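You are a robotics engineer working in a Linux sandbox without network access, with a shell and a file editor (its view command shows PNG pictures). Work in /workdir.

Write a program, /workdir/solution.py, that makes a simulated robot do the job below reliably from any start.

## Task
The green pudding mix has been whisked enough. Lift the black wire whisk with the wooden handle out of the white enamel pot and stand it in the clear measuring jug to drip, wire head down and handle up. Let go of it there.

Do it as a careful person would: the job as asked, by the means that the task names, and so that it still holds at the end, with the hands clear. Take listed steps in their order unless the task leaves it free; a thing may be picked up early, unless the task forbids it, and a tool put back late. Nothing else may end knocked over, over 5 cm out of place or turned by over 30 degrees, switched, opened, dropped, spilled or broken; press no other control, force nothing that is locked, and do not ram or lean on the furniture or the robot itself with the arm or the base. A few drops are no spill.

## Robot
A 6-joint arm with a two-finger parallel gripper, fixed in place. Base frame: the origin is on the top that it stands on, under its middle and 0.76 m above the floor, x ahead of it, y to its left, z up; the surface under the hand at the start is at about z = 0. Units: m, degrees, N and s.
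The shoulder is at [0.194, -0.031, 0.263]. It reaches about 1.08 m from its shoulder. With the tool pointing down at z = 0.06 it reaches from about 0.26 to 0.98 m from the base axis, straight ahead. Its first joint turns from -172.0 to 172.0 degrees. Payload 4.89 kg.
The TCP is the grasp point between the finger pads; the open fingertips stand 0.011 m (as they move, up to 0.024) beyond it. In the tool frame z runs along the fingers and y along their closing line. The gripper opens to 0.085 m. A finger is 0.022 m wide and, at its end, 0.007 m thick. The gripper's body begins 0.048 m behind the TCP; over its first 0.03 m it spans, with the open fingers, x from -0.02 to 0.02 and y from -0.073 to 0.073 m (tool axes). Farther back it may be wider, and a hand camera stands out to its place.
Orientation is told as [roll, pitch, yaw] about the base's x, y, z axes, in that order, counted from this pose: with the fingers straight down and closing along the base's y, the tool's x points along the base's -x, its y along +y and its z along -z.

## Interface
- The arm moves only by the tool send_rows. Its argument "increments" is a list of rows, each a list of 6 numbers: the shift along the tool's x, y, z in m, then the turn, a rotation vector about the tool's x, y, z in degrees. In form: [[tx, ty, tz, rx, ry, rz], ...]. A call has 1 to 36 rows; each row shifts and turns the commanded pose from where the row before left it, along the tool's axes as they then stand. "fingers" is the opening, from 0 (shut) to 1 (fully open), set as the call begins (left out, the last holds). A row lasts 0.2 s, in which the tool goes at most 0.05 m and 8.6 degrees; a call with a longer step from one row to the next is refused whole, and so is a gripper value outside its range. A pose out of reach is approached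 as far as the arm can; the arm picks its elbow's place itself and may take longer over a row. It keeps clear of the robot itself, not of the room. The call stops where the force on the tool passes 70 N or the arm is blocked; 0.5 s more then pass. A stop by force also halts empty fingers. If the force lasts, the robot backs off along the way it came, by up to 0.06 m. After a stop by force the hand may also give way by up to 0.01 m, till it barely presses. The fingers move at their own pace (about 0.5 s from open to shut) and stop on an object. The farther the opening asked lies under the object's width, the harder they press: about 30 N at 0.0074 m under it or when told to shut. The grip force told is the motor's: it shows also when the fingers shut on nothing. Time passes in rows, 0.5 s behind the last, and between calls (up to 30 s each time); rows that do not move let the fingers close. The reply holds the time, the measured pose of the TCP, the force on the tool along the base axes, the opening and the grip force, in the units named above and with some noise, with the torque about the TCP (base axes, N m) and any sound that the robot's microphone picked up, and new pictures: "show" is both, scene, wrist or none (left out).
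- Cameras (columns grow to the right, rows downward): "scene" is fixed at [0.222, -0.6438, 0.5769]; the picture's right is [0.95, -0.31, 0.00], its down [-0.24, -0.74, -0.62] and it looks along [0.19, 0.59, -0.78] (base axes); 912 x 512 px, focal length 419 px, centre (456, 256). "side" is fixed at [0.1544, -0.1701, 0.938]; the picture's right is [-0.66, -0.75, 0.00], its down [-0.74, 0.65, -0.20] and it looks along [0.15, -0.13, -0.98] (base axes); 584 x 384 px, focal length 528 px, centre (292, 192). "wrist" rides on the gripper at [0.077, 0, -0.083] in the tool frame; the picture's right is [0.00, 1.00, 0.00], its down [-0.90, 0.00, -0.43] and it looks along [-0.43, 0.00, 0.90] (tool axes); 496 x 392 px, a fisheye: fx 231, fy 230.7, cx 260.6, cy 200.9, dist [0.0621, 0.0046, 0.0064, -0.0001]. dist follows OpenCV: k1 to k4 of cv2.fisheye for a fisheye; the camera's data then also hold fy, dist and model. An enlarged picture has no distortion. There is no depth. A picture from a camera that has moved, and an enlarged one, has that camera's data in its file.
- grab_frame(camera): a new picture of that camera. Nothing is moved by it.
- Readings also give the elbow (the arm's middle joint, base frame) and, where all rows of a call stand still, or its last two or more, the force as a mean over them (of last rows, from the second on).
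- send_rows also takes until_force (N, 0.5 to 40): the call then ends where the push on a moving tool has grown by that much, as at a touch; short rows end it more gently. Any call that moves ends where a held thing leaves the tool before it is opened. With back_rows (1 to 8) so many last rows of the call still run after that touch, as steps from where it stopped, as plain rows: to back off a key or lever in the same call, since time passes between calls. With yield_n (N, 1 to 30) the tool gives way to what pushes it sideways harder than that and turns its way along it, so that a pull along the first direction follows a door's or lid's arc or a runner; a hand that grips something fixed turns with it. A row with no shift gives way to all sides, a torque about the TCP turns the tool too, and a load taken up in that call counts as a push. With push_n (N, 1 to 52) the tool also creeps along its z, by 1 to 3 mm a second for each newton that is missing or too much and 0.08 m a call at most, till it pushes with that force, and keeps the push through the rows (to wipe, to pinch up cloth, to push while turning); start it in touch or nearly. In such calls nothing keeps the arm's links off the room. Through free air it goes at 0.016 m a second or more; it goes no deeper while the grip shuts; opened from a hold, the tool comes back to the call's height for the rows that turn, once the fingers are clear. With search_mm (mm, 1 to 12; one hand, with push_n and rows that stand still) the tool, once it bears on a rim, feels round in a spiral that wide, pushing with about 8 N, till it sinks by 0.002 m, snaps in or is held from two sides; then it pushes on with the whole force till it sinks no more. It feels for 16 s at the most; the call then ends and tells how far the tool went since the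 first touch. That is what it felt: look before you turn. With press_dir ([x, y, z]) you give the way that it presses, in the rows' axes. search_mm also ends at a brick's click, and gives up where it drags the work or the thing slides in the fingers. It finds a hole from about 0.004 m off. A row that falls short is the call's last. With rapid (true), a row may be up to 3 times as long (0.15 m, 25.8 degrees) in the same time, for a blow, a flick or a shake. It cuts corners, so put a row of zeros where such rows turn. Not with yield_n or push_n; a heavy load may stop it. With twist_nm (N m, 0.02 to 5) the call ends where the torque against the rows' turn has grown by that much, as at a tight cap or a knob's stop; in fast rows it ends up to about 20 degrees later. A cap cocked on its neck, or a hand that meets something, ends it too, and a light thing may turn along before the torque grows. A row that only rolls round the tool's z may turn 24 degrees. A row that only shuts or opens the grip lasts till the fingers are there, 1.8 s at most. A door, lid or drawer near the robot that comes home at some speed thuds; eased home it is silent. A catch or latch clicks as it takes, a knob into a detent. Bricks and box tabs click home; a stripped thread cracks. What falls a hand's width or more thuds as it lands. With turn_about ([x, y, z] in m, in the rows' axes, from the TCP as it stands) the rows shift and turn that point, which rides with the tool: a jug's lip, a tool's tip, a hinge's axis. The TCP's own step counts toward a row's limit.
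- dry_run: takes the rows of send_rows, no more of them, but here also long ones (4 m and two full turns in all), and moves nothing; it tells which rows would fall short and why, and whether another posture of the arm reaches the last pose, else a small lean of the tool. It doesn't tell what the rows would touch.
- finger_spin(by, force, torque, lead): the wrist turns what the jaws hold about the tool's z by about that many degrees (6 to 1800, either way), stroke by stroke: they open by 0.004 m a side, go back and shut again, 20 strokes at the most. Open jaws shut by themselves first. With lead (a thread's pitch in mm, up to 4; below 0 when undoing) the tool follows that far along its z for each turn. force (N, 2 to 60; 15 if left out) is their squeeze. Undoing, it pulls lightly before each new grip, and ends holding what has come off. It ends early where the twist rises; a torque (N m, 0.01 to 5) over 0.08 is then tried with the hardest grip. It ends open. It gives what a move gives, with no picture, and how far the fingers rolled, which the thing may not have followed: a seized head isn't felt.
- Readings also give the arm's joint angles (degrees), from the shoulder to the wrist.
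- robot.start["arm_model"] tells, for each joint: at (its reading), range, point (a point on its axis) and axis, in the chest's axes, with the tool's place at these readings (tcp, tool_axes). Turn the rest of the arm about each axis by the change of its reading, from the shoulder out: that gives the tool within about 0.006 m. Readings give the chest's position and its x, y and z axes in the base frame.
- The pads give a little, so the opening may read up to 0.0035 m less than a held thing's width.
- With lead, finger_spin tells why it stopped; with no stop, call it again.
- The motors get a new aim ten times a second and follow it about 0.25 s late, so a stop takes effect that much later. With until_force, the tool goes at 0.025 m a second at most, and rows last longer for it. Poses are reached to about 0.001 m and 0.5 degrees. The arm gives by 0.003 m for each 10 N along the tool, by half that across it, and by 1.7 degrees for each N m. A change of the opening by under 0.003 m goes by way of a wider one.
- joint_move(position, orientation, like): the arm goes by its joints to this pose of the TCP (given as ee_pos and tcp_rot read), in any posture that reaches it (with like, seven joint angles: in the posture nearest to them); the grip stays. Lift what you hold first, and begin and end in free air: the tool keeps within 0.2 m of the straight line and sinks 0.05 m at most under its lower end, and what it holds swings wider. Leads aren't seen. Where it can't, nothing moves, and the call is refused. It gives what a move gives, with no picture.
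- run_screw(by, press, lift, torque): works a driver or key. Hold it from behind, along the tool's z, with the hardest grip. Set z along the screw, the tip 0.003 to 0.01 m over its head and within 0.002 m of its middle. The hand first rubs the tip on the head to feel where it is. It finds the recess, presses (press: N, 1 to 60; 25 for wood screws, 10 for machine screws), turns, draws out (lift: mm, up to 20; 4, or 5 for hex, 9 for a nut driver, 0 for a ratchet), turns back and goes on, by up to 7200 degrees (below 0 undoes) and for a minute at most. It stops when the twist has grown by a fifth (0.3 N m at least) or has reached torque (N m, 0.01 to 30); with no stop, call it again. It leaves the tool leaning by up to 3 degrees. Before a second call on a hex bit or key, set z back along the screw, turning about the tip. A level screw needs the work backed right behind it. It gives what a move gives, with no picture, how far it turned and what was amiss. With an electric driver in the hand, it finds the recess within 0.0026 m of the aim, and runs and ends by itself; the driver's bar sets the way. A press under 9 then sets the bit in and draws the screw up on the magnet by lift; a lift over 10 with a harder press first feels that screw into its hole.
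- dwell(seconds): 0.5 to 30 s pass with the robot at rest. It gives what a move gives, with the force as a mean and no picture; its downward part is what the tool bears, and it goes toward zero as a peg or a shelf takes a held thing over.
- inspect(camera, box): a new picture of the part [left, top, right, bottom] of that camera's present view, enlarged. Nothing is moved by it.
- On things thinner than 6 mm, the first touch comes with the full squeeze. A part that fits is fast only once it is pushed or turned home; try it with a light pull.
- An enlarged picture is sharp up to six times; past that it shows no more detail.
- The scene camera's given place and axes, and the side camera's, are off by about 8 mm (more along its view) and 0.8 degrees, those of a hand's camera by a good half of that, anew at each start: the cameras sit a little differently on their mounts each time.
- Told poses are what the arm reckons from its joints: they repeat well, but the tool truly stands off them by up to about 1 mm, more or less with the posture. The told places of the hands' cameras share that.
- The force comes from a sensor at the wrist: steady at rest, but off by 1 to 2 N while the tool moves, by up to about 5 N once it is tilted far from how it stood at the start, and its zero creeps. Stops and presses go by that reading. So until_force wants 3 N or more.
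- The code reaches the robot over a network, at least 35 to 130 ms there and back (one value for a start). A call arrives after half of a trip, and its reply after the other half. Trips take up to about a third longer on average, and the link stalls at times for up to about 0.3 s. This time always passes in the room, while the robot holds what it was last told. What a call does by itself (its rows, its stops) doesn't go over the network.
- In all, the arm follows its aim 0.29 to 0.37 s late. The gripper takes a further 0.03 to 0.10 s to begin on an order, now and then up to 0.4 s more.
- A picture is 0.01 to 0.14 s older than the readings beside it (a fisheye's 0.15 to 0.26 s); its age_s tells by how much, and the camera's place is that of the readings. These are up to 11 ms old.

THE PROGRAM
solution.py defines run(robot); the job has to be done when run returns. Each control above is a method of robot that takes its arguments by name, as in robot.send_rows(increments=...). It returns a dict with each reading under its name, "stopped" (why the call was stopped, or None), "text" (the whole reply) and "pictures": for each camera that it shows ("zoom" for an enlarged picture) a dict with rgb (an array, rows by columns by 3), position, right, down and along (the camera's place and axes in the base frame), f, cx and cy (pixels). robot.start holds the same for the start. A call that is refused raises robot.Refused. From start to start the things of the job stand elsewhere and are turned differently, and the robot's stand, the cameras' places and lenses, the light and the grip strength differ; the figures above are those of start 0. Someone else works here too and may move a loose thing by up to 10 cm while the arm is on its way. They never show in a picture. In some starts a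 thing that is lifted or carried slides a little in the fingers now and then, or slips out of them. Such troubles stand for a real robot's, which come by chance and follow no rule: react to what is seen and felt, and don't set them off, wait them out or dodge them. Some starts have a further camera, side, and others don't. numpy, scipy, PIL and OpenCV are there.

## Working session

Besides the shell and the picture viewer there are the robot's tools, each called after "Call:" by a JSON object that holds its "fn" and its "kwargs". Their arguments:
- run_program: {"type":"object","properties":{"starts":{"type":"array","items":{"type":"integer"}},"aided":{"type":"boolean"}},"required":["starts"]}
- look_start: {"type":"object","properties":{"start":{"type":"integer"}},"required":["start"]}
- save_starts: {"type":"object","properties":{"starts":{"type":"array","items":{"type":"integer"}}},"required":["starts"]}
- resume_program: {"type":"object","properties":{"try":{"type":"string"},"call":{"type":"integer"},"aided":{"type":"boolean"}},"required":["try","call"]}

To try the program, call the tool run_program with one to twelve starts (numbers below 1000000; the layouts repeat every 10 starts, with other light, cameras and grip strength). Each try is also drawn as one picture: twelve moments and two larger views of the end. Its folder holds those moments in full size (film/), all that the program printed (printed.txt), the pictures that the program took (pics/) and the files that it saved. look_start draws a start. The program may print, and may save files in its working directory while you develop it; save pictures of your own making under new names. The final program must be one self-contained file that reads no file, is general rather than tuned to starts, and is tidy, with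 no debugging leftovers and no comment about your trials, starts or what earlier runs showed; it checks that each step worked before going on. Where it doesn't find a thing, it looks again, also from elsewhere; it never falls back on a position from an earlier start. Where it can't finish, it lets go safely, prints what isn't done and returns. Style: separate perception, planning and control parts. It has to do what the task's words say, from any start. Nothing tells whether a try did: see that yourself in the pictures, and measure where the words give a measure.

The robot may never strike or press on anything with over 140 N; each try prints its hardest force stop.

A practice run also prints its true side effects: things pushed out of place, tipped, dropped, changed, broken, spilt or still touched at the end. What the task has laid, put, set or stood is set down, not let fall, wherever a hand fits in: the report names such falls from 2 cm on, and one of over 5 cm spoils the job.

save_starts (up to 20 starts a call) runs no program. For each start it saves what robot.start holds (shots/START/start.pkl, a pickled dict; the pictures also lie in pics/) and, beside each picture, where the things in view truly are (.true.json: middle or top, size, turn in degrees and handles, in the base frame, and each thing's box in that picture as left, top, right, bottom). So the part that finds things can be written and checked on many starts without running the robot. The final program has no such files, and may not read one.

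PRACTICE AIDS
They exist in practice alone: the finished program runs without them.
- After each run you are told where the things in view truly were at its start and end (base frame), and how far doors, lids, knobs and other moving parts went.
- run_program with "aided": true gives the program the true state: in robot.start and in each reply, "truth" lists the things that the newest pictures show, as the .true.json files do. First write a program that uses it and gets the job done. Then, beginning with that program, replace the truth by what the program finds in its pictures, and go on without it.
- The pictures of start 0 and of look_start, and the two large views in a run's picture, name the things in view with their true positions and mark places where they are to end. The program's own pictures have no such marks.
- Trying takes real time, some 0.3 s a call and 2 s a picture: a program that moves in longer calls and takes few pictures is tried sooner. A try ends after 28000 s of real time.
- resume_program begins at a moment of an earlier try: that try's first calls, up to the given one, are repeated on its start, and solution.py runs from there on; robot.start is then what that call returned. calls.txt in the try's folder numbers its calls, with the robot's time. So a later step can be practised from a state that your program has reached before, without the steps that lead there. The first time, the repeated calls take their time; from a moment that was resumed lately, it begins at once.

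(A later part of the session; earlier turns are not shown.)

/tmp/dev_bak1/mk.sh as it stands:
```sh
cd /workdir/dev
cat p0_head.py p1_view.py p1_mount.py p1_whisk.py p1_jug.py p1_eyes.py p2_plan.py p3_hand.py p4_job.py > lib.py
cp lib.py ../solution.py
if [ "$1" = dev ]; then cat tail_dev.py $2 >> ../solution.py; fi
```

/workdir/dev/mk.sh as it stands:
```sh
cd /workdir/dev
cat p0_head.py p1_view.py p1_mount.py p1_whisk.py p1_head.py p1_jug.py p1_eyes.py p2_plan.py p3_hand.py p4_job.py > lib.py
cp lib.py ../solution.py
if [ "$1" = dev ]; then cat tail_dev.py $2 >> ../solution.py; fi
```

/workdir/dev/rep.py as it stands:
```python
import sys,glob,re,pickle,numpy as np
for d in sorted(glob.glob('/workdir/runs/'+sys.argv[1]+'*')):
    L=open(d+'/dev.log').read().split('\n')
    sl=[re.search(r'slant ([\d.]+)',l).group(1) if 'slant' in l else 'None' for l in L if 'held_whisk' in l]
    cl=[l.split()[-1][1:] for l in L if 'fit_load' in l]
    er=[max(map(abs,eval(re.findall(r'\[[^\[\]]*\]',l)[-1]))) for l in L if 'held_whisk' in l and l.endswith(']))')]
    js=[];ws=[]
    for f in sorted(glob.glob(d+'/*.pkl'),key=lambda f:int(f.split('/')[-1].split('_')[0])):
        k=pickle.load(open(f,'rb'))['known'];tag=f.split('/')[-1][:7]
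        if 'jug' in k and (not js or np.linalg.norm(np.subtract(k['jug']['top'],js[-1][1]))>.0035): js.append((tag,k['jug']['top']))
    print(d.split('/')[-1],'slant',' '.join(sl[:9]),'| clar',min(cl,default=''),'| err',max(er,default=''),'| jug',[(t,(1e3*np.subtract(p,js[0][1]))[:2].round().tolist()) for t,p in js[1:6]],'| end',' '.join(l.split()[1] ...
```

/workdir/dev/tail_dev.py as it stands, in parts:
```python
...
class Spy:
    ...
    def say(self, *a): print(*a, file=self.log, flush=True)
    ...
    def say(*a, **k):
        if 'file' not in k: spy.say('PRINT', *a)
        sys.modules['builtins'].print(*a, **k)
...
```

Call:
{"fn": "run_program", "kwargs": {"starts": [600,611,622,633,644,655,706,717,728,739,745,754], "aided": true}}

```text
start 600: the program ran to its end; ended at 118 s after 71 calls; force stops 0; side effects: none; picture: runs/022_start600/film.png
truly, at the start (base frame, m): whisk middle [0.326, -0.075, 0.083], turned -112.0 degrees; jug top [0.242, -0.437, 0.004], turned -94.0 degrees; measuring jug middle [0.241, -0.452, 0.073], turned -94.0 degrees; orange pudding cup middle [0.576, -0.294, 0.023], turned -73.0 degrees; red pudding cup middle [0.572, -0.388, 0.023], turned -56.0 degrees; yellow pudding cup middle [0.572, -0.2, 0.023], turned -90.0 degrees; enamel pot middle [0.33, -0.001, 0.046], turned -90.0 degrees; lid middle [0.6, -0.085, 0.087], turned -78.0 degrees; pandan essence bottle middle [0.6, -0.085, 0.045], turned -78.0 degrees; spoon middle [0.145, 0.025, 0.009], turned -87.0 degrees; white pudding cup middle [0.672, -0.314, 0.023], turned -22.0 degrees; blue pudding cup middle [0.676, -0.22, 0.023], turned -39.0 degrees; dial middle [0.535, -0.62, 0.048], turned to 0.0 degrees (shut 0.0, open 355.0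); purple pudding cup middle [0.676, -0.408, 0.023], turned -5.0 degrees
truly, at the end (base frame, m): whisk middle [0.213, -0.463, 0.141], turned -137.0 degrees; jug top [0.242, -0.437, 0.004], turned -94.0 degrees; measuring jug middle [0.241, -0.451, 0.073], turned -94.0 degrees
truly, parts that move: dial turns from 0 (shut) to 355 (open) degrees: 0 at the start, 0 to 0 on the way, 0 at the end; agar box flap turns from 0 (shut) to 150 (open) degrees: -0 at the start, -0 to -0 on the way, -0 at the end; agar box flap turns from 0 (shut) to 150 (open) degrees: -0 at the start, -0 to -0 on the way, -0 at the end; agar box flap turns from 0 (shut) to 150 (open) degrees: 110 at the start, 110 to 110 on the way, 110 at the end
shift whisk 0 [0.023 0.097 0.   ]
Setback: the whisk is no longer where it was.
Done: the whisk stands in the jug, head down, and the hand is clear.

start 611: the program ran to its end; ended at 134 s after 81 calls; force stops 0; side effects: none; picture: runs/022_start611/film.png
truly, at the start (base frame, m): whisk middle [0.532, 0.246, 0.083], turned -157.0 degrees; jug top [0.281, 0.285, 0.004], turned -135.0 degrees; lid middle [0.29, -0.353, 0.194], turned -160.0 degrees; lid middle [0.583, -0.364, 0.201], turned -135.0 degrees; dial middle [0.435, -0.322, 0.048], turned to 0.0 degrees (shut 0.0, open 355.0); red pudding cup middle [0.625, -0.184, 0.023], turned -101.0 degrees; kitchen timer middle [0.435, -0.322, 0.017], turned -135.0 degrees; coconut milk bottle middle [0.29, -0.353, 0.099], turned -160.0 degrees; orange pudding cup middle [0.694, -0.12, 0.023], turned -118.0 degrees; long life milk carton middle [0.583, -0.364, 0.102], turned -135.0 degrees; kitchen scale middle [0.145, -0.194, 0.009], turned -135.0 degrees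; purple pudding cup middle [0.685, -0.271, 0.023], turned -50.0 degrees; yellow pudding cup middle [0.758, -0.051, 0.023], turned -135.0 degrees; white pudding cup middle [0.748, -0.202, 0.023], turned -67.0 degrees; measuring jug middle [0.27, 0.275, 0.073], turned -135.0 degrees
truly, at the end (base frame, m): whisk middle [0.281, 0.246, 0.14], turned -92.0 degrees; jug top [0.281, 0.285, 0.004], turned -135.0 degrees; measuring jug middle [0.27, 0.275, 0.073], turned -135.0 degrees; enamel pot middle [0.588, 0.295, 0.046], turned -135.0 degrees
truly, parts that move: dial turns from 0 (shut) to 355 (open) degrees: 0 at the start, 0 to 0 on the way, 0 at the end
shift whisk 1 [-0.021 -0.098  0.   ]
Setback: the whisk is no longer where it was.
Done: the whisk stands in the jug, head down, and the hand is clear.

start 622: the program ran to its end; ended at 113 s after 75 calls; force stops 0; side effects: none; picture: runs/022_start622/film.png
truly, at the start (base frame, m): whisk middle [0.517, 0.261, 0.083], turned -157.0 degrees; jug top [0.265, 0.301, 0.004], turned -135.0 degrees; measuring jug middle [0.255, 0.29, 0.073], turned -135.0 degrees; spoon middle [0.46, 0.46, 0.009], turned -132.0 degrees; enamel pot middle [0.572, 0.311, 0.046], turned -135.0 degrees
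truly, at the end (base frame, m): whisk middle [0.268, 0.262, 0.141], turned -87.0 degrees; jug top [0.265, 0.301, 0.004], turned -135.0 degrees; measuring jug middle [0.255, 0.291, 0.073], turned -135.0 degrees; enamel pot middle [0.572, 0.311, 0.046], turned -135.0 degrees
shift jug 2 [0.039 0.092 0.   ]
Setback: the jug has been moved.
Done: the whisk stands in the jug, head down, and the hand is clear.

start 633: the program ran to its end; ended at 101 s after 58 calls; force stops 0; side effects: none; picture: runs/022_start633/film.png
truly, at the start (base frame, m): whisk middle [0.448, 0.013, 0.083], turned -67.0 degrees; jug top [0.577, -0.215, 0.004], turned -131.0 degrees; measuring jug middle [0.567, -0.226, 0.073], turned -131.0 degrees; enamel pot middle [0.399, 0.068, 0.046], turned -45.0 degrees; lid middle [0.849, -0.205, 0.194], turned -70.0 degrees; lid middle [0.859, 0.088, 0.201], turned -45.0 degrees; red pudding cup middle [0.679, 0.13, 0.023], turned -11.0 degrees; dial middle [0.817, -0.06, 0.048], turned to 0.0 degrees (shut 0.0, open 355.0); kitchen timer middle [0.817, -0.06, 0.017], turned -45.0 degrees; orange pudding cup middle [0.615, 0.199, 0.023], turned -28.0 degrees; long life milk carton middle [0.859, 0.088, 0.102], turned -45.0 degrees; coconut milk bottle middle [0.849, -0.205, 0.099], turned -70.0 degrees; purple pudding cup middle [0.767, 0.19, 0.023], turned 40.0 degrees; yellow pudding cup middle [0.546, 0.263, 0.023], turned -45.0 degrees; spoon middle [0.25, -0.045, 0.009], turned -42.0 degrees; kitchen scale middle [0.689, -0.35, 0.009], turned -45.0 degrees
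truly, at the end (base frame, m): whisk middle [0.588, -0.252, 0.141], turned -75.0 degrees; jug top [0.577, -0.214, 0.004], turned -131.0 degrees; measuring jug middle [0.567, -0.225, 0.073], turned -131.0 degrees; lid middle [0.849, -0.205, 0.194], turned -70.0 degrees
truly, parts that move: dial turns from 0 (shut) to 355 (open) degrees: 0 at the start, 0 to 0 on the way, 0 at the end; kitchen scale tare button slides from 0 (shut) to 2 (open) mm: -0 at the start, -0 to -0 on the way, -0 at the end
shift jug 3 [0.087 0.05  0.   ]
Done: the whisk stands in the jug, head down, and the hand is clear.

start 644: the program ran to its end; ended at 116 s after 68 calls; force stops 0; side effects: none; picture: runs/022_start644/film.png
truly, at the start (base frame, m): whisk middle [0.199, -0.579, 0.083], turned 113.0 degrees; jug top [0.079, -0.286, 0.004], turned -8.0 degrees
truly, at the end (base frame, m): whisk middle [0.067, -0.249, 0.14], turned 109.0 degrees; jug top [0.079, -0.286, 0.004], turned -8.0 degrees; measuring jug middle [0.094, -0.288, 0.073], turned -8.0 degrees
shift jug 4 [-0.058 -0.082  0.   ]
Setback: the jug has been moved.
Done: the whisk stands in the jug, head down, and the hand is clear.

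start 655: the program ran to its end; ended at 117 s after 71 calls; force stops 0; side effects: none; picture: runs/022_start655/film.png
truly, at the start (base frame, m): whisk middle [0.234, -0.695, 0.083], turned 113.0 degrees; jug top [0.129, -0.337, 0.004], turned -130.0 degrees; measuring jug middle [0.12, -0.348, 0.073], turned -130.0 degrees; enamel pot middle [0.284, -0.75, 0.046], turned 135.0 degrees; spoon middle [0.433, -0.638, 0.009], turned 138.0 degrees
truly, at the end (base frame, m): whisk middle [0.101, -0.31, 0.139], turned 137.0 degrees; jug top [0.129, -0.337, 0.004], turned -130.0 degrees; measuring jug middle [0.12, -0.348, 0.073], turned -130.0 degrees
truly, parts that move: agar box flap turns from 0 (shut) to 150 (open) degrees: -0 at the start, -0 to -0 on the way, -0 at the end; agar box flap turns from 0 (shut) to 150 (open) degrees: -0 at the start, -0 to -0 on the way, -0 at the end; agar box flap turns from 0 (shut) to 150 (open) degrees: 110 at the start, 110 to 110 on the way, 110 at the end
shift jug 5 [-0.095  0.031  0.   ]
Setback: the jug has been moved.
Done: the whisk stands in the jug, head down, and the hand is clear.

start 706: the program ran to its end; ended at 91 s after 54 calls; force stops 0; side effects: none; picture: runs/022_start706/film.png
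truly, at the start (base frame, m): whisk middle [0.672, 0.211, 0.083], turned -157.0 degrees; jug top [0.43, 0.007, 0.004], turned 145.0 degrees; lid middle [0.583, -0.364, 0.201], turned -135.0 degrees; red pudding cup middle [0.625, -0.184, 0.023], turned -101.0 degrees; measuring jug middle [0.418, 0.015, 0.073], turned 145.0 degrees; orange pudding cup middle [0.694, -0.12, 0.023], turned -118.0 degrees; long life milk carton middle [0.583, -0.364, 0.102], turned -135.0 degrees; purple pudding cup middle [0.685, -0.271, 0.023], turned -50.0 degrees; yellow pudding cup middle [0.758, -0.051, 0.023], turned -135.0 degrees; white pudding cup middle [0.748, -0.202, 0.023], turned -67.0 degrees; dial middle [0.435, -0.322, 0.048], turned to 0.0 degrees (shut 0.0, open 355.0); kitchen timer middle [0.435, -0.322, 0.017], turned -135.0 degrees; blue pudding cup middle [0.817, -0.138, 0.023], turned -84.0 degrees; lid middle [0.859, 0.011, 0.087], turned -123.0 degrees; lid middle [0.29, -0.353, 0.194], turned -160.0 degrees; pandan essence bottle middle [0.859, 0.011, 0.045], turned -123.0 degrees
truly, at the end (base frame, m): whisk middle [0.393, -0.002, 0.14], turned -164.0 degrees; jug top [0.431, 0.007, 0.004], turned 145.0 degrees; measuring jug middle [0.419, 0.016, 0.073], turned 145.0 degrees
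truly, parts that move: dial turns from 0 (shut) to 355 (open) degrees: 0 at the start, 0 to 0 on the way, 0 at the end; agar box flap turns from 0 (shut) to 150 (open) degrees: -0 at the start, -0 to -0 on the way, -0 at the end; agar box flap turns from 0 (shut) to 150 (open) degrees: -0 at the start, -0 to -0 on the way, -0 at the end; agar box flap turns from 0 (shut) to 150 (open) degrees: 110 at the start, 110 to 110 on the way, 110 at the end
shift whisk 0 [0.06  0.007 0.   ]
Done: the whisk stands in the jug, head down, and the hand is clear.

start 717: the program ran to its end; ended at 123 s after 80 calls; force stops 0; side effects: none; picture: runs/022_start717/film.png
truly, at the start (base frame, m): whisk middle [0.219, -0.559, 0.083], turned 113.0 degrees; jug top [0.141, -0.285, 0.004], turned -131.0 degrees; measuring jug middle [0.131, -0.296, 0.073], turned -131.0 degrees; spoon middle [0.417, -0.502, 0.009], turned 138.0 degrees; enamel pot middle [0.268, -0.615, 0.046], turned 135.0 degrees
truly, at the end (base frame, m): whisk middle [0.12, -0.253, 0.136], turned 122.0 degrees; jug top [0.141, -0.285, 0.004], turned -131.0 degrees; measuring jug middle [0.131, -0.296, 0.073], turned -131.0 degrees
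truly, parts that move: kitchen scale tare button slides from 0 (shut) to 2 (open) mm: -0 at the start, -0 to -0 on the way, -0 at the end
shift whisk 1 [-0.056 -0.021  0.   ]
Setback: the hand was stopped on its way.
Done: the whisk stands in the jug, head down, and the hand is clear.

start 728: the program ran to its end; ended at 108 s after 58 calls; force stops 0; side effects: none; picture: runs/022_start728/film.png
truly, at the start (base frame, m): whisk middle [0.499, 0.279, 0.083], turned -157.0 degrees; jug top [0.296, 0.133, 0.004], turned -126.0 degrees; measuring jug middle [0.287, 0.121, 0.073], turned -126.0 degrees; spoon middle [0.442, 0.477, 0.009], turned -132.0 degrees; enamel pot middle [0.554, 0.328, 0.046], turned -135.0 degrees
truly, at the end (base frame, m): whisk middle [0.265, 0.111, 0.136], turned -143.0 degrees; jug top [0.296, 0.133, 0.004], turned -126.0 degrees; measuring jug middle [0.287, 0.121, 0.073], turned -126.0 degrees
shift jug 2 [ 0.049 -0.034  0.   ]
Done: the whisk stands in the jug, head down, and the hand is clear.

start 739: the program ran to its end; ended at 101 s after 57 calls; force stops 0; side effects: none; picture: runs/022_start739/film.png
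truly, at the start (base frame, m): whisk middle [0.15, 0.383, 0.083], turned -22.0 degrees; jug top [0.52, 0.192, 0.004], turned -119.0 degrees; lid middle [0.085, 0.6, 0.087], turned 12.0 degrees; agar box flap middle [0.09, 0.706, 0.092], turned to 110.0 degrees (shut 0.0, open 150.0); agar box flap middle [-0.06, 0.565, 0.075], turned to -0.0 degrees (shut 0.0, open 150.0); pandan essence bottle middle [0.085, 0.6, 0.045], turned 12.0 degrees; lid middle [-0.11, 0.665, 0.119], turned 0.0 degrees; lid middle [0.0, 0.685, 0.064], turned 0.0 degrees; empty agar box middle [0.09, 0.685, 0.038], turned 0.0 degrees; box of agar powder middle [-0.06, 0.568, 0.038], turned 0.0 degrees; salt jar middle [0.0, 0.685, 0.034], turned 0.0 degrees; yellow pudding cup middle [0.2, 0.572, 0.023], turned 0.0 degrees; sugar jar middle [-0.11, 0.665, 0.062], turned 0.0 degrees; enamel pot middle [0.076, 0.387, 0.046], turned 0.0 degrees; blue pudding cup middle [0.22, 0.676, 0.023], turned 51.0 degrees; orange pudding cup middle [0.294, 0.576, 0.023], turned 17.0 degrees
truly, at the end (base frame, m): whisk middle [0.545, 0.164, 0.136], turned -47.0 degrees; jug top [0.52, 0.192, 0.004], turned -119.0 degrees; measuring jug middle [0.513, 0.179, 0.073], turned -119.0 degrees
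truly, parts that move: agar box flap turns from 0 (shut) to 150 (open) degrees: 110 at the start, 110 to 110 on the way, 110 at the end; agar box flap turns from 0 (shut) to 150 (open) degrees: -0 at the start, -0 to -0 on the way, -0 at the end; kitchen scale tare button slides from 0 (shut) to 2 (open) mm: -0 at the start, -0 to -0 on the way, -0 at the end; dial turns from 0 (shut) to 355 (open) degrees: 0 at the start, 0 to 0 on the way, 0 at the end; agar box flap turns from 0 (shut) to 150 (open) degrees: -0 at the start, -0 to -0 on the way, -0 at the end
shift jug 3 [ 0.001 -0.06   0.   ]
Done: the whisk stands in the jug, head down, and the hand is clear.

start 745: the program ran to its end; ended at 106 s after 63 calls; force stops 0; side effects: none; picture: runs/022_start745/film.png
truly, at the start (base frame, m): whisk middle [0.234, -0.695, 0.083], turned 113.0 degrees; jug top [0.129, -0.337, 0.004], turned -130.0 degrees; spoon middle [0.433, -0.638, 0.009], turned 138.0 degrees; measuring jug middle [0.12, -0.348, 0.073], turned -130.0 degrees; enamel pot middle [0.284, -0.75, 0.046], turned 135.0 degrees
truly, at the end (base frame, m): whisk middle [0.097, -0.317, 0.14], turned 148.0 degrees; jug top [0.13, -0.338, 0.004], turned -130.0 degrees; measuring jug middle [0.121, -0.349, 0.073], turned -130.0 degrees
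truly, parts that move: agar box flap turns from 0 (shut) to 150 (open) degrees: -0 at the start, -0 to -0 on the way, -0 at the end; kitchen scale tare button slides from 0 (shut) to 2 (open) mm: -0 at the start, -0 to -0 on the way, -0 at the end
shift jug 4 [ 0.019 -0.057  0.   ]
Setback: the jug has been moved.
Done: the whisk stands in the jug, head down, and the hand is clear.

start 754: the program ran to its end; ended at 129 s after 76 calls; force stops 0; side effects: none; picture: runs/022_start754/film.png
truly, at the start (base frame, m): whisk middle [0.199, -0.579, 0.083], turned 113.0 degrees; jug top [0.079, -0.286, 0.004], turned -8.0 degrees; measuring jug middle [0.094, -0.288, 0.073], turned -8.0 degrees; enamel pot middle [0.248, -0.634, 0.046], turned 135.0 degrees; spoon middle [0.397, -0.522, 0.009], turned 138.0 degrees; orange pudding cup middle [-0.12, -0.694, 0.023], turned 152.0 degrees; red pudding cup middle [-0.184, -0.625, 0.023], turned 169.0 degrees; yellow pudding cup middle [-0.051, -0.758, 0.023], turned 135.0 degrees
truly, at the end (base frame, m): whisk middle [0.053, -0.311, 0.141], turned -135.0 degrees; jug top [0.081, -0.284, 0.004], turned -8.0 degrees; measuring jug middle [0.095, -0.286, 0.073], turned -8.0 degrees
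truly, parts that move: agar box flap turns from 0 (shut) to 150 (open) degrees: -0 at the start, -0 to -0 on the way, -0 at the end; kitchen scale tare button slides from 0 (shut) to 2 (open) mm: -0 at the start, -0 to -0 on the way, -0 at the end; dial turns from 0 (shut) to 355 (open) degrees: 0 at the start, 0 to 0 on the way, 0 at the end
shift jug 5 [-0.029 -0.053  0.   ]
Setback: the hand was stopped on its way.
Done: the whisk stands in the jug, head down, and the hand is clear.
```

```bash
cd /workdir; python3 dev/rep.py 022 | cut -c1-330; grep -n "stopped\|PRINT\|force\|touch" runs/022_start717/dev.log runs/022_start754/dev.log | cut -c1-220
```

```text
022_start600 slant 28.9 28.9 28.8 28.9 28.7 | clar .19 | err 2.4 | jug [] | end s23.1/.94 tX/.00 s23.5/.85 t23.3/.87 t23.3/.80 s61.1/.93 ['shift whisk 0 [0.023 0.097 0.   ]', 'Setback: the whisk is no longer where it was.']
022_start611 slant 40.8 40.7 40.7 40.7 40.7 | clar .15 | err 2.7 | jug [] | end s24.1/.98 t23.9/.69 tX/.00 s23.3/.98 t23.2/.70 t23.2/.69 s63.3/.76 ['shift whisk 1 [-0.021 -0.098  0.   ]', 'Setback: the whisk is no longer where it was.']
022_start622 slant 41.4 41.2 41.4 41.4 41.1 | clar .14 | err 5.1 | jug [] | end s23.2/.94 t23.0/.72 s23.9/.93 t23.7/.72 t23.7/.69 s62.2/.85 ['shift jug 2 [0.039 0.092 0.   ]', 'Setback: the jug has been moved.']
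022_start633 slant 29.0 28.9 29.1 29.0 29.1 29.0 | clar .18 | err 2.6 | jug [] | end s23.7/.88 t23.4/.87 t23.6/.87 s62.1/.68 ['shift jug 3 [0.087 0.05  0.   ]']
022_start644 slant 48.8 48.8 48.4 48.4 48.8 48.7 48.5 | clar .15 | err 3.3 | jug [] | end s24.3/.94 t24.4/.81 t24.4/.98 s61.6/.95 ['shift jug 4 [-0.058 -0.082  0.   ]', 'Setback: the jug has been moved.']
022_start655 slant 42.2 42.1 42.3 42.3 42.2 42.4 42.1 41.6 | clar .10 | err 4.4 | jug [] | end s24.5/.85 t24.4/.00 t24.5/.98 s59.5/.79 ['shift jug 5 [-0.095  0.031  0.   ]', 'Setback: the jug has been moved.']
022_start706 slant 35.4 35.4 35.3 35.3 35.4 | clar .19 | err 1.8 | jug [] | end s24.7/.89 t24.7/.65 t24.8/.93 s60.9/.76 ['shift whisk 0 [0.06  0.007 0.   ]']
022_start717 slant 51.1 48.2 48.5 48.1 48.2 | clar .17 | err 2.7 | jug [] | end s23.7/.91 t23.5/.78 s23.8/.93 t23.9/.78 t23.9/.73 s58.0/.87 ['shift whisk 1 [-0.056 -0.021  0.   ]', 'Setback: the hand was stopped on its way.']
022_start728 slant 34.8 32.4 32.4 32.5 32.3 32.2 | clar .12 | err 3.8 | jug [] | end s24.6/.82 t24.3/.87 t24.4/.73 s58.2/.84 ['shift jug 2 [ 0.049 -0.034  0.   ]']
022_start739 slant 25.2 25.0 25.1 25.0 25.0 25.0 | clar .19 | err 3.2 | jug [] | end s24.7/.94 t24.5/.91 t24.7/.87 s58.3/.88 ['shift jug 3 [ 0.001 -0.06   0.   ]']
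022_start745 slant 41.8 38.5 38.5 38.4 38.4 37.2 37.2 | clar .12 | err 5.0 | jug [] | end s24.2/.94 t24.1/.00 t24.2/.96 s62.3/.68 ['shift jug 4 [ 0.019 -0.057  0.   ]', 'Setback: the jug has been moved.']
022_start754 slant 48.0 47.9 44.3 43.9 44.0 43.9 47.7 47.7 | clar .13 | err 3.3 | jug [] | end s24.1/.90 t24.1/.78 t24.2/.91 s60.9/.86 ['shift jug 5 [-0.029 -0.053  0.   ]', 'Setback: the hand was stopped on its way.']
runs/022_start717/dev.log:17:PRINT shift whisk 1 [-0.056 -0.021  0.   ]
runs/022_start717/dev.log:20:  move pick_up 14 t 37.1 [0.1313, -0.479, 0.1525] F [1.5, -1.2, 2.2] gap 0.052 stopped in row 10: the force on the tool changed by as much as was asked; the commanded pose now lies on the row
runs/022_start717/dev.log:21:PRINT Setback: the hand was stopped on its way.
runs/022_start717/dev.log:60:  move lower_into_jug 19 t 101.4 [0.1389, -0.2734, 0.2548] F [-0.4, 0.2, 2.2] gap 0.0239 stopped in row 14: the force on the tool changed by as much as was asked; the commanded pose now lies 
runs/022_start717/dev.log:73:PRINT Done: the whisk stands in the jug, head down, and the hand is clear.
runs/022_start754/dev.log:37:PRINT shift jug 5 [-0.029 -0.053  0.   ]
runs/022_start754/dev.log:39:  move lower_into_jug 26 t 75.5 [0.0415, -0.3371, 0.396] F [-0.4, 2.7, 0.4] gap 0.024 stopped in row 11: the force on the tool changed by as much as was asked; the commanded pose now lies on 
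runs/022_start754/dev.log:40:PRINT Setback: the hand was stopped on its way.
runs/022_start754/dev.log:64:  move lower_into_jug 19 t 106.2 [0.0701, -0.2911, 0.2646] F [-0.5, 2.5, 1.2] gap 0.024 stopped in row 14: the force on the tool changed by as much as was asked; the commanded pose now lies o
runs/022_start754/dev.log:78:PRINT Done: the whisk stands in the jug, head down, and the hand is clear.
```

View /workdir/runs/022_start754/film.png

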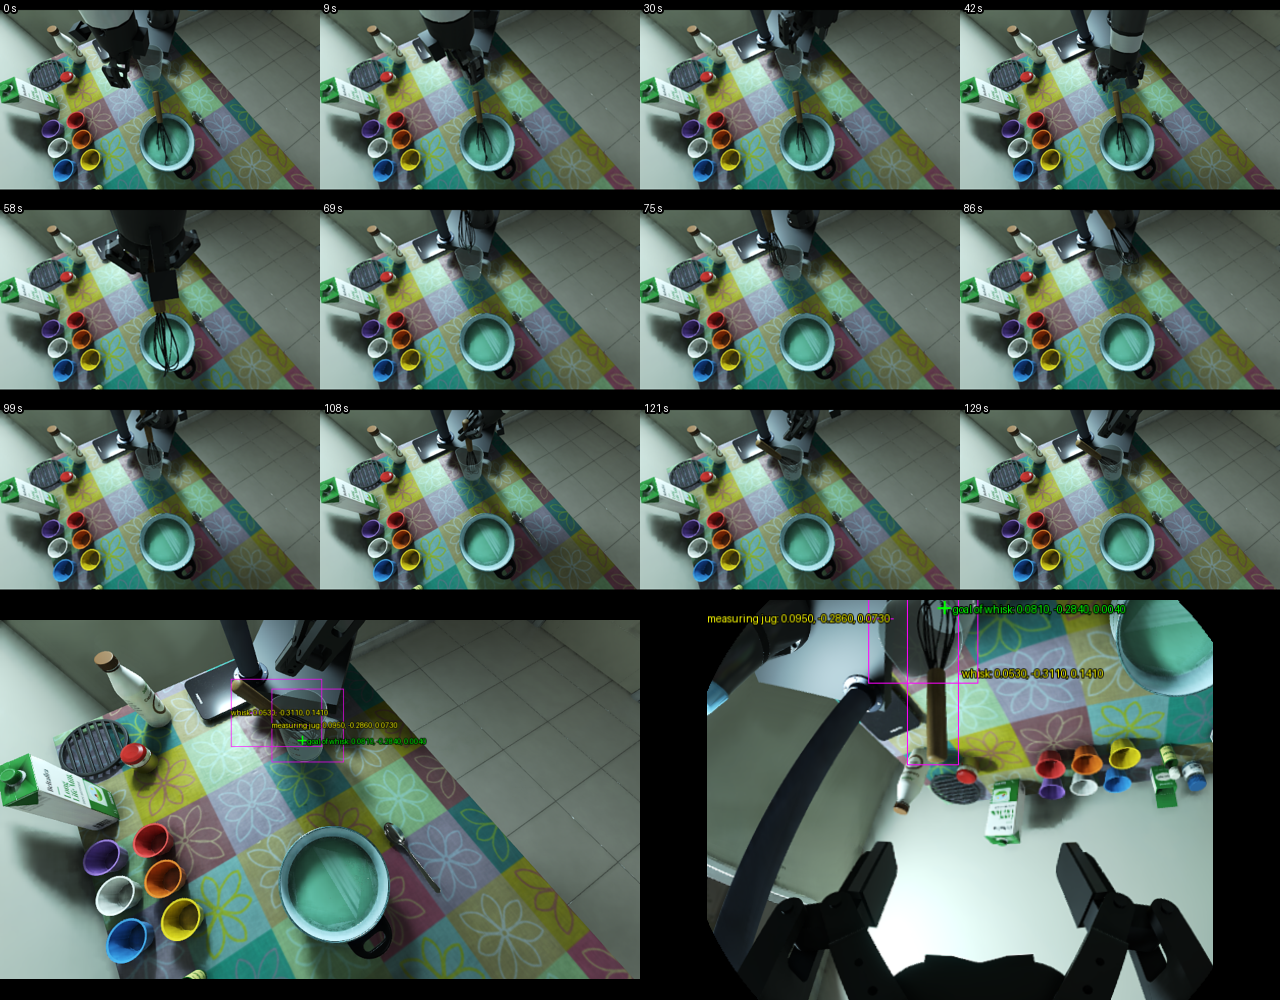

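```bash
cd /workdir/dev; mkdir -p bak4; cp p*.py bak4/; cat > x_noside.py <<'EOF'
_init = Spy.__init__
def _new(self, robot):
    _init(self, robot)
    self.start = dict(robot.start, pictures={k: v for k, v in robot.start['pictures'].items() if k != 'side'})
    self.say('cameras', list(robot.start['pictures']))
Spy.__init__ = _new
EOF
sh mk.sh dev x_noside.py; echo ok
```

```text
ok
```

Call:
{"fn": "run_program", "kwargs": {"starts": [810,821,832,843,854,865,876,887,898,809], "aided": true}}

```text
start 810: the program ran to its end; ended at 91 s after 52 calls; force stops 0; side effects: none; picture: runs/023_start810/film.png
truly, at the start (base frame, m): whisk middle [0.326, -0.075, 0.083], turned -112.0 degrees; jug top [0.242, -0.437, 0.004], turned -94.0 degrees; measuring jug middle [0.241, -0.452, 0.073], turned -94.0 degrees; lid middle [0.455, -0.745, 0.194], turned -115.0 degrees; kitchen scale middle [0.24, -0.735, 0.009], turned -90.0 degrees; coconut milk bottle middle [0.455, -0.745, 0.099], turned -115.0 degrees; kitchen scale tare button middle [0.154, -0.79, 0.019], slid to -0.0 (shut 0.0, open 0.002); dial middle [0.535, -0.62, 0.048], turned to 0.0 degrees (shut 0.0, open 355.0); kitchen timer middle [0.535, -0.62, 0.017], turned -90.0 degrees
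truly, at the end (base frame, m): whisk middle [0.214, -0.464, 0.14], turned -133.0 degrees; jug top [0.242, -0.436, 0.004], turned -94.0 degrees; measuring jug middle [0.241, -0.451, 0.073], turned -94.0 degrees
truly, parts that move: kitchen scale tare button slides from 0 (shut) to 2 (open) mm: -0 at the start, -0 to -0 on the way, -0 at the end; dial turns from 0 (shut) to 355 (open) degrees: 0 at the start, 0 to 0 on the way, 0 at the end; agar box flap turns from 0 (shut) to 150 (open) degrees: -0 at the start, -0 to -0 on the way, -0 at the end; agar box flap turns from 0 (shut) to 150 (open) degrees: -0 at the start, -0 to -0 on the way, -0 at the end; agar box flap turns from 0 (shut) to 150 (open) degrees: 110 at the start, 110 to 110 on the way, 110 at the end
Done: the whisk stands in the jug, head down, and the hand is clear.

start 821: the program ran to its end; ended at 93 s after 52 calls; force stops 0; side effects: none; picture: runs/023_start821/film.png
truly, at the start (base frame, m): whisk middle [0.532, 0.246, 0.083], turned -157.0 degrees; jug top [0.281, 0.285, 0.004], turned -135.0 degrees; red pudding cup middle [0.625, -0.184, 0.023], turned -101.0 degrees; lid middle [0.583, -0.364, 0.201], turned -135.0 degrees; dial middle [0.435, -0.322, 0.048], turned to 0.0 degrees (shut 0.0, open 355.0); long life milk carton middle [0.583, -0.364, 0.102], turned -135.0 degrees; orange pudding cup middle [0.694, -0.12, 0.023], turned -118.0 degrees; kitchen timer middle [0.435, -0.322, 0.017], turned -135.0 degrees; lid middle [0.29, -0.353, 0.194], turned -160.0 degrees; purple pudding cup middle [0.685, -0.271, 0.023], turned -50.0 degrees; coconut milk bottle middle [0.29, -0.353, 0.099], turned -160.0 degrees; white pudding cup middle [0.748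, -0.202, 0.023], turned -67.0 degrees; yellow pudding cup middle [0.758, -0.051, 0.023], turned -135.0 degrees; blue pudding cup middle [0.817, -0.138, 0.023], turned -84.0 degrees; kitchen scale middle [0.145, -0.194, 0.009], turned -135.0 degrees; trivet middle [0.424, -0.474, 0.009], turned -135.0 degrees
truly, at the end (base frame, m): whisk middle [0.266, 0.249, 0.139], turned -115.0 degrees; jug top [0.281, 0.285, 0.004], turned -135.0 degrees; measuring jug middle [0.271, 0.275, 0.073], turned -135.0 degrees
truly, parts that move: dial turns from 0 (shut) to 355 (open) degrees: 0 at the start, 0 to 0 on the way, 0 at the end
Done: the whisk stands in the jug, head down, and the hand is clear.

start 832: the program ran to its end; ended at 97 s after 52 calls; force stops 0; side effects: none; picture: runs/023_start832/film.png
truly, at the start (base frame, m): whisk middle [0.517, 0.261, 0.083], turned -157.0 degrees; jug top [0.265, 0.301, 0.004], turned -135.0 degrees; measuring jug middle [0.255, 0.29, 0.073], turned -135.0 degrees; spoon middle [0.46, 0.46, 0.009], turned -132.0 degrees; enamel pot middle [0.572, 0.311, 0.046], turned -135.0 degrees
truly, at the end (base frame, m): whisk middle [0.267, 0.262, 0.14], turned -87.0 degrees; jug top [0.265, 0.301, 0.004], turned -135.0 degrees; measuring jug middle [0.255, 0.291, 0.073], turned -135.0 degrees; enamel pot middle [0.572, 0.311, 0.046], turned -135.0 degrees
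Done: the whisk stands in the jug, head down, and the hand is clear.

start 843: the program ran to its end; ended at 93 s after 51 calls; force stops 0; side effects: none; picture: runs/023_start843/film.png
truly, at the start (base frame, m): whisk middle [0.448, 0.013, 0.083], turned -67.0 degrees; jug top [0.577, -0.215, 0.004], turned -131.0 degrees; orange pudding cup middle [0.615, 0.199, 0.023], turned -28.0 degrees; yellow pudding cup middle [0.546, 0.263, 0.023], turned -45.0 degrees; lid middle [0.484, 0.364, 0.087], turned -33.0 degrees; red pudding cup middle [0.679, 0.13, 0.023], turned -11.0 degrees; blue pudding cup middle [0.634, 0.322, 0.023], turned 6.0 degrees; pandan essence bottle middle [0.484, 0.364, 0.045], turned -33.0 degrees; white pudding cup middle [0.697, 0.253, 0.023], turned 23.0 degrees; enamel pot middle [0.399, 0.068, 0.046], turned -45.0 degrees; agar box flap middle [0.563, 0.436, 0.092], turned to 110.0 degrees (shut 0.0, open 150.0); empty agar box middle [0.548, 0.421, 0.038], turned -45.0 degrees; purple pudding cup middle [0.767, 0.19, 0.023], turned 40.0 degrees; lid middle [0.859, 0.088, 0.201], turned -45.0 degrees; lid middle [0.484, 0.484, 0.064], turned -45.0 degrees; agar box flap middle [0.357, 0.442, 0.075], turned to -0.0 degrees (shut 0.0, open 150.0)
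truly, at the end (base frame, m): whisk middle [0.58, -0.254, 0.14], turned -88.0 degrees; jug top [0.577, -0.214, 0.004], turned -131.0 degrees; measuring jug middle [0.567, -0.225, 0.073], turned -131.0 degrees; lid middle [0.849, -0.205, 0.194], turned -70.0 degrees
truly, parts that move: agar box flap turns from 0 (shut) to 150 (open) degrees: 110 at the start, 110 to 110 on the way, 110 at the end; agar box flap turns from 0 (shut) to 150 (open) degrees: -0 at the start, -0 to -0 on the way, -0 at the end; dial turns from 0 (shut) to 355 (open) degrees: 0 at the start, 0 to 0 on the way, 0 at the end; kitchen scale tare button slides from 0 (shut) to 2 (open) mm: -0 at the start, -0 to -0 on the way, -0 at the end
Done: the whisk stands in the jug, head down, and the hand is clear.

start 854: the program ran to its end; ended at 113 s after 56 calls; force stops 0; side effects: none; picture: runs/023_start854/film.png
truly, at the start (base frame, m): whisk middle [0.199, -0.579, 0.083], turned 113.0 degrees; jug top [0.079, -0.286, 0.004], turned -8.0 degrees; lid middle [-0.364, -0.583, 0.201], turned 135.0 degrees; red pudding cup middle [-0.184, -0.625, 0.023], turned 169.0 degrees; orange pudding cup middle [-0.12, -0.694, 0.023], turned 152.0 degrees; yellow pudding cup middle [-0.051, -0.758, 0.023], turned 135.0 degrees; lid middle [0.011, -0.859, 0.087], turned 147.0 degrees; long life milk carton middle [-0.364, -0.583, 0.102], turned 135.0 degrees; white pudding cup middle [-0.202, -0.748, 0.023], turned -157.0 degrees; measuring jug middle [0.094, -0.288, 0.073], turned -8.0 degrees; purple pudding cup middle [-0.272, -0.684, 0.023], turned -140.0 degrees; dial middle [-0.322, -0.435, 0.048], turned to 0.0 degrees (shut 0.0, open 355.0); blue pudding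 cup middle [-0.139, -0.817, 0.023], turned -174.0 degrees; enamel pot middle [0.248, -0.634, 0.046], turned 135.0 degrees; pandan essence bottle middle [0.011, -0.859, 0.045], turned 147.0 degrees; lid middle [-0.354, -0.29, 0.194], turned 110.0 degrees
truly, at the end (base frame, m): whisk middle [0.071, -0.249, 0.136], turned 104.0 degrees; jug top [0.079, -0.286, 0.004], turned -8.0 degrees; measuring jug middle [0.094, -0.288, 0.073], turned -8.0 degrees
truly, parts that move: dial turns from 0 (shut) to 355 (open) degrees: 0 at the start, 0 to 0 on the way, 0 at the end; agar box flap turns from 0 (shut) to 150 (open) degrees: -0 at the start, -0 to -0 on the way, -0 at the end
Done: the whisk stands in the jug, head down, and the hand is clear.

start 865: the program ran to its end; ended at 101 s after 54 calls; force stops 0; side effects: none; picture: runs/023_start865/film.png
truly, at the start (base frame, m): whisk middle [0.234, -0.695, 0.083], turned 113.0 degrees; jug top [0.129, -0.337, 0.004], turned -130.0 degrees; white pudding cup middle [-0.202, -0.748, 0.023], turned -157.0 degrees; blue pudding cup middle [-0.139, -0.817, 0.023], turned -174.0 degrees; orange pudding cup middle [-0.12, -0.694, 0.023], turned 152.0 degrees; lid middle [-0.364, -0.583, 0.201], turned 135.0 degrees; purple pudding cup middle [-0.272, -0.684, 0.023], turned -140.0 degrees; red pudding cup middle [-0.184, -0.625, 0.023], turned 169.0 degrees; agar box flap middle [-0.068, -0.931, 0.092], turned to 110.0 degrees (shut 0.0, open 150.0); yellow pudding cup middle [-0.051, -0.758, 0.023], turned 135.0 degrees; lid middle [0.011, -0.859, 0.087], turned 147.0 degrees; long life milk carton middle [-0.364, -0.583, 0.102], turned 135.0 degrees; empty agar box middle [-0.053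, -0.916, 0.038], turned 135.0 degrees; pandan essence bottle middle [0.011, -0.859, 0.045], turned 147.0 degrees; lid middle [0.011, -0.979, 0.064], turned 135.0 degrees; salt jar middle [0.011, -0.979, 0.034], turned 135.0 degrees
truly, at the end (base frame, m): whisk middle [0.103, -0.309, 0.139], turned 135.0 degrees; jug top [0.129, -0.337, 0.004], turned -130.0 degrees; measuring jug middle [0.12, -0.349, 0.073], turned -130.0 degrees
truly, parts that move: agar box flap turns from 0 (shut) to 150 (open) degrees: 110 at the start, -0 to 110 on the way, -0 at the end; agar box flap turns from 0 (shut) to 150 (open) degrees: 110 at the start, 110 to 110 on the way, 110 at the end; agar box flap turns from 0 (shut) to 150 (open) degrees: -0 at the start, -0 to -0 on the way, -0 at the end; kitchen scale tare button slides from 0 (shut) to 2 (open) mm: -0 at the start, -0 to -0 on the way, -0 at the end
Done: the whisk stands in the jug, head down, and the hand is clear.

start 876: the program ran to its end; ended at 95 s after 52 calls; force stops 0; side effects: none; picture: runs/023_start876/film.png
truly, at the start (base frame, m): whisk middle [0.672, 0.211, 0.083], turned -157.0 degrees; jug top [0.43, 0.007, 0.004], turned 145.0 degrees; spoon middle [0.614, 0.41, 0.009], turned -132.0 degrees; measuring jug middle [0.418, 0.015, 0.073], turned 145.0 degrees
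truly, at the end (base frame, m): whisk middle [0.394, -0.004, 0.14], turned -163.0 degrees; jug top [0.431, 0.007, 0.004], turned 145.0 degrees; measuring jug middle [0.419, 0.016, 0.073], turned 145.0 degrees
truly, parts that move: agar box flap turns from 0 (shut) to 150 (open) degrees: -0 at the start, -0 to -0 on the way, -0 at the end; dial turns from 0 (shut) to 355 (open) degrees: 0 at the start, 0 to 0 on the way, 0 at the end; agar box flap turns from 0 (shut) to 150 (open) degrees: -0 at the start, -0 to -0 on the way, -0 at the end; agar box flap turns from 0 (shut) to 150 (open) degrees: 110 at the start, 110 to 110 on the way, 110 at the end
Done: the whisk stands in the jug, head down, and the hand is clear.

start 887: the program ran to its end; ended at 99 s after 54 calls; force stops 0; side effects: none; picture: runs/023_start887/film.png
truly, at the start (base frame, m): whisk middle [0.219, -0.559, 0.083], turned 113.0 degrees; jug top [0.141, -0.285, 0.004], turned -131.0 degrees; measuring jug middle [0.131, -0.296, 0.073], turned -131.0 degrees; spoon middle [0.417, -0.502, 0.009], turned 138.0 degrees; enamel pot middle [0.268, -0.615, 0.046], turned 135.0 degrees
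truly, at the end (base frame, m): whisk middle [0.103, -0.276, 0.141], turned 164.0 degrees; jug top [0.141, -0.285, 0.004], turned -131.0 degrees; measuring jug middle [0.132, -0.296, 0.073], turned -131.0 degrees
truly, parts that move: kitchen scale tare button slides from 0 (shut) to 2 (open) mm: -0 at the start, -0 to -0 on the way, -0 at the end
Done: the whisk stands in the jug, head down, and the hand is clear.

start 898: the program ran to its end; ended at 106 s after 52 calls; force stops 0; side effects: none; picture: runs/023_start898/film.png
truly, at the start (base frame, m): whisk middle [0.499, 0.279, 0.083], turned -157.0 degrees; jug top [0.296, 0.133, 0.004], turned -126.0 degrees; spoon middle [0.442, 0.477, 0.009], turned -132.0 degrees
truly, at the end (base frame, m): whisk middle [0.274, 0.103, 0.136], turned -123.0 degrees; jug top [0.296, 0.134, 0.004], turned -126.0 degrees; measuring jug middle [0.288, 0.122, 0.073], turned -126.0 degrees
Done: the whisk stands in the jug, head down, and the hand is clear.

start 809: the program ran to its end; ended at 94 s after 52 calls; force stops 0; side effects: none; picture: runs/023_start809/film.png
truly, at the start (base frame, m): whisk middle [0.15, 0.383, 0.083], turned -22.0 degrees; jug top [0.52, 0.192, 0.004], turned -119.0 degrees; lid middle [0.545, 0.67, 0.201], turned 0.0 degrees; lid middle [0.745, 0.455, 0.194], turned -25.0 degrees; dial middle [0.62, 0.535, 0.048], turned to 0.0 degrees (shut 0.0, open 355.0); long life milk carton middle [0.545, 0.67, 0.102], turned 0.0 degrees; red pudding cup middle [0.388, 0.572, 0.023], turned 34.0 degrees; kitchen timer middle [0.62, 0.535, 0.017], turned 0.0 degrees; measuring jug middle [0.513, 0.179, 0.073], turned -119.0 degrees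; coconut milk bottle middle [0.745, 0.455, 0.099], turned -25.0 degrees; orange pudding cup middle [0.294, 0.576, 0.023], turned 17.0 degrees; purple pudding cup middle [0.408, 0.676, 0.023], turned 85.0 degrees; white pudding cup middle [0.314, 0.672, 0.023], turned 68.0 degrees; yellow pudding cup middle [0.2, 0.572, 0.023], turned 0.0 degrees; trivet middle [0.735, 0.635, 0.009], turned 0.0 degrees; blue pudding cup middle [0.22, 0.676, 0.023], turned 51.0 degrees
truly, at the end (base frame, m): whisk middle [0.556, 0.177, 0.141], turned -28.0 degrees; jug top [0.52, 0.192, 0.004], turned -119.0 degrees; measuring jug middle [0.513, 0.18, 0.073], turned -119.0 degrees
truly, parts that move: dial turns from 0 (shut) to 355 (open) degrees: 0 at the start, 0 to 0 on the way, 0 at the end; agar box flap turns from 0 (shut) to 150 (open) degrees: 110 at the start, -0 to 110 on the way, -0 at the end; agar box flap turns from 0 (shut) to 150 (open) degrees: 110 at the start, 110 to 110 on the way, 110 at the end; agar box flap turns from 0 (shut) to 150 (open) degrees: -0 at the start, -0 to -0 on the way, -0 at the end; kitchen scale tare button slides from 0 (shut) to 2 (open) mm: -0 at the start, -0 to -0 on the way, -0 at the end
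Done: the whisk stands in the jug, head down, and the hand is clear.
```

```bash
cd /workdir/dev; grep -h "^cameras" ../runs/023_*/dev.log | sort | uniq -c; sh mk.sh; python3 -m pyflakes lib.py 2>&1 | head; python3 -m pycodestyle --version 2>&1 | head -1; awk 'length>100 {print FILENAME":"FNR": "length": "$0}' p*.py; python3 - <<'EOF'
import ast,re
s=open('lib.py').read(); t=ast.parse(s)
names=set()
for n in ast.walk(t):
    if isinstance(n,(ast.FunctionDef,ast.ClassDef)): names.add(n.name)
    elif isinstance(n,ast.Name) and isinstance(n.ctx,ast.Store): names.add(n.id)
    elif isinstance(n,ast.Attribute) and isinstance(n.ctx,ast.Store): names.add(n.attr)
    elif isinstance(n,ast.alias): names.add(n.asname or n.name)
    elif isinstance(n,ast.arg): names.add(n.arg)
print([n for n in names if len(re.findall(r'\b'+n+r'\b',s))<2])
for f in ast.walk(t):
    if isinstance(f,ast.FunctionDef):
        st={n.id for n in ast.walk(f) if isinstance(n,ast.Name) and isinstance(n.ctx,ast.Store)}|{a.arg for a in f.args.args}
        ld={n.id for n in ast.walk(f) if isinstance(n,ast.Name) and isinstance(n.ctx,ast.Load)}
        if st-ld-{'_'}: print(f.name,st-ld-{'_'})
print([s[:m.start()].count('\n') for m in re.finditer(r'\n\n\n\n',s)], [s[:m.start()].count('\n') for m in re.finditer(r'[^\n]\n\n?(def|class) ',s)], s.count('\n'))
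EOF
```

```text
     10 cameras ['scene', 'wrist', 'side']
python3.13: No module named pyflakes
python3.13: No module named pycodestyle
p0_head.py:28: 101: WIRE_LOOPS = 0.0001 * np.array([  # points on each: two offsets from the axis, distance from the butt
p0_head.py:139: 103:         return np.minimum(self.head[..., 2] - HEAD_RADIUS - 0.025 * np.maximum(self.axis[..., 2], 0.0),
p1_head.py:6: 104:     loops = interpolate.CubicSpline(np.r_[0.0, np.cumsum(spans)], WIRE_LOOPS, axis=1, bc_type="natural")
p1_head.py:58: 111:         whisk = Whisk(butt + grasped * (frame[2] - axes[2]) + 0.001 * x[:3] @ frame, -axes[2]).carried_by(grip)
p1_head.py:74: 105:         weights *= view.shows(view.project(points), 5.0) & ((points - grip.p) @ grip.R[:, 2] > PAD_REACH)
p1_jug.py:83: 102:     """The jug's rough place by all views together, outside the (place, radius) ruled out, or None."""
p1_mount.py:22: 105:         trials = offset + step * np.array(list(product(*(range(-n, n + 1) for n in counts)))) * [1, 1, 2]
p1_mount.py:26: 104:             value = view.sample(view.value, view.project(points - (trials @ view.axes)[:, None])) + 10.0
p1_view.py:78: 113:         around = cv2.morphologyEx(value, cv2.MORPH_CLOSE, cv2.getStructuringElement(cv2.MORPH_ELLIPSE, (11, 11)))
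p1_whisk.py:47: 111:                   + 9.0 * (hovering < -0.04) + np.interp(axes[:, 2], (-0.9, -0.75, -0.3, -0.1), (20, 2, 2, 0)))
p1_whisk.py:50: 116:             cover = other.sample(cv2.GaussianBlur(other.wood, (0, 0), half / 2), other.project(spines)).mean(axis=0)
p1_whisk.py:90: 104:         outward.append(np.tile(sign * (whisk.axis - (whisk.axis @ view_ray) * view_ray), (len(arc), 1)))
p1_whisk.py:100: 102:     limit = np.maximum(np.where(lengthwise, 2.5, 1.0) * reach / view.pixel_size(points), 2.0)[:, None]
p1_whisk.py:110: 105:     ending = np.clip(np.roll(wood, sheen, axis=1) - 0.97 * np.roll(wood, -sheen, axis=1), 0.0, 0.5) * 2.0
p1_whisk.py:114: 111:     rows, best = np.arange(len(points)), np.clip((merit * np.sqrt(contrast)).argmax(axis=1), 1, len(steps) - 2)
p1_whisk.py:116: 105:     offset = steps[best] + np.clip(0.25 * (after - before) / (2 * at - before - after + 1e-6), -0.5, 0.5)
p1_whisk.py:129: 102:     play = np.array([0.05, 0.05, 0.05, 0.5, 0.5, 0.7 * pixel / 3, 0.004 if len(views) > 1 else 0.001])
p1_whisk.py:130: 107:     parts = np.tile(np.repeat([[1, 0], [0, 1], [0, 0]], (2 * SIDE_POINTS, END_POINTS, END_POINTS), axis=0),
p1_whisk.py:160: 102:     """(score from 0 to 1, roughly placed whisk) for all in the first view that could be the whisk."""
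p2_plan.py:17: 110:                         for y, z in ((HANDLE_RADIUS + 0.007, PAD_REACH), (GRASP_OPENING / 2 + 0.007, 0.021))])
p2_plan.py:105: 107:         return (0.75 * tightness[:6].sum() + 3.0 * tightness[6:].sum() + 2.0 * np.fmax(nearness, 0.0).sum()
p2_plan.py:126: 105:         limbs = [(self.shoulder + offset + t * (elbow - self.shoulder), 0.062) for t in (0, 0.3, 0.6, 1)]
p2_plan.py:127: 106:         limbs += [(elbow + t / 10 * (fore_end - elbow), radius) for t, radius in enumerate(FOREARM_RADII)]
p2_plan.py:140: 103:                      gap_to_drum(centres, foot + (JUG_SPOUT_REACH - 0.025) * spout, 0.025, JUG_HEIGHT),
p2_plan.py:141: 104:                      gap_to_drum(centres, foot - (JUG_HANDLE_REACH - 0.025) * spout, 0.025, JUG_HEIGHT)]
p2_plan.py:273: 111:     grasp = Pose(whisk.along(min(from_butt, room / max(cosine, 0.1))), np.column_stack([x, np.cross(z, x), z]))
p3_hand.py:63: 101:         lengths = [max(np.linalg.norm(b.p - a.p) / shift, np.linalg.norm(a.turn_to(b)) / twist, 1e-6)
p3_hand.py:69: 103:         rates = ramp + [1.0] * max(int(np.ceil(share - 2 * sum(ramp))), 0 if eased else 1) + ramp[::-1]
p4_job.py:240: 108:             return straight(self.hand.aim, placing.upright(self.held, self.jug, tip_height), self.held.head)
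p4_job.py:262: 111:         self.hand.move(straight(here, placing.leaned(self.held, here), self.held.head), 0.025, until_force=4.0)
[]
orientation {'self'}
[227] [] 1448
```

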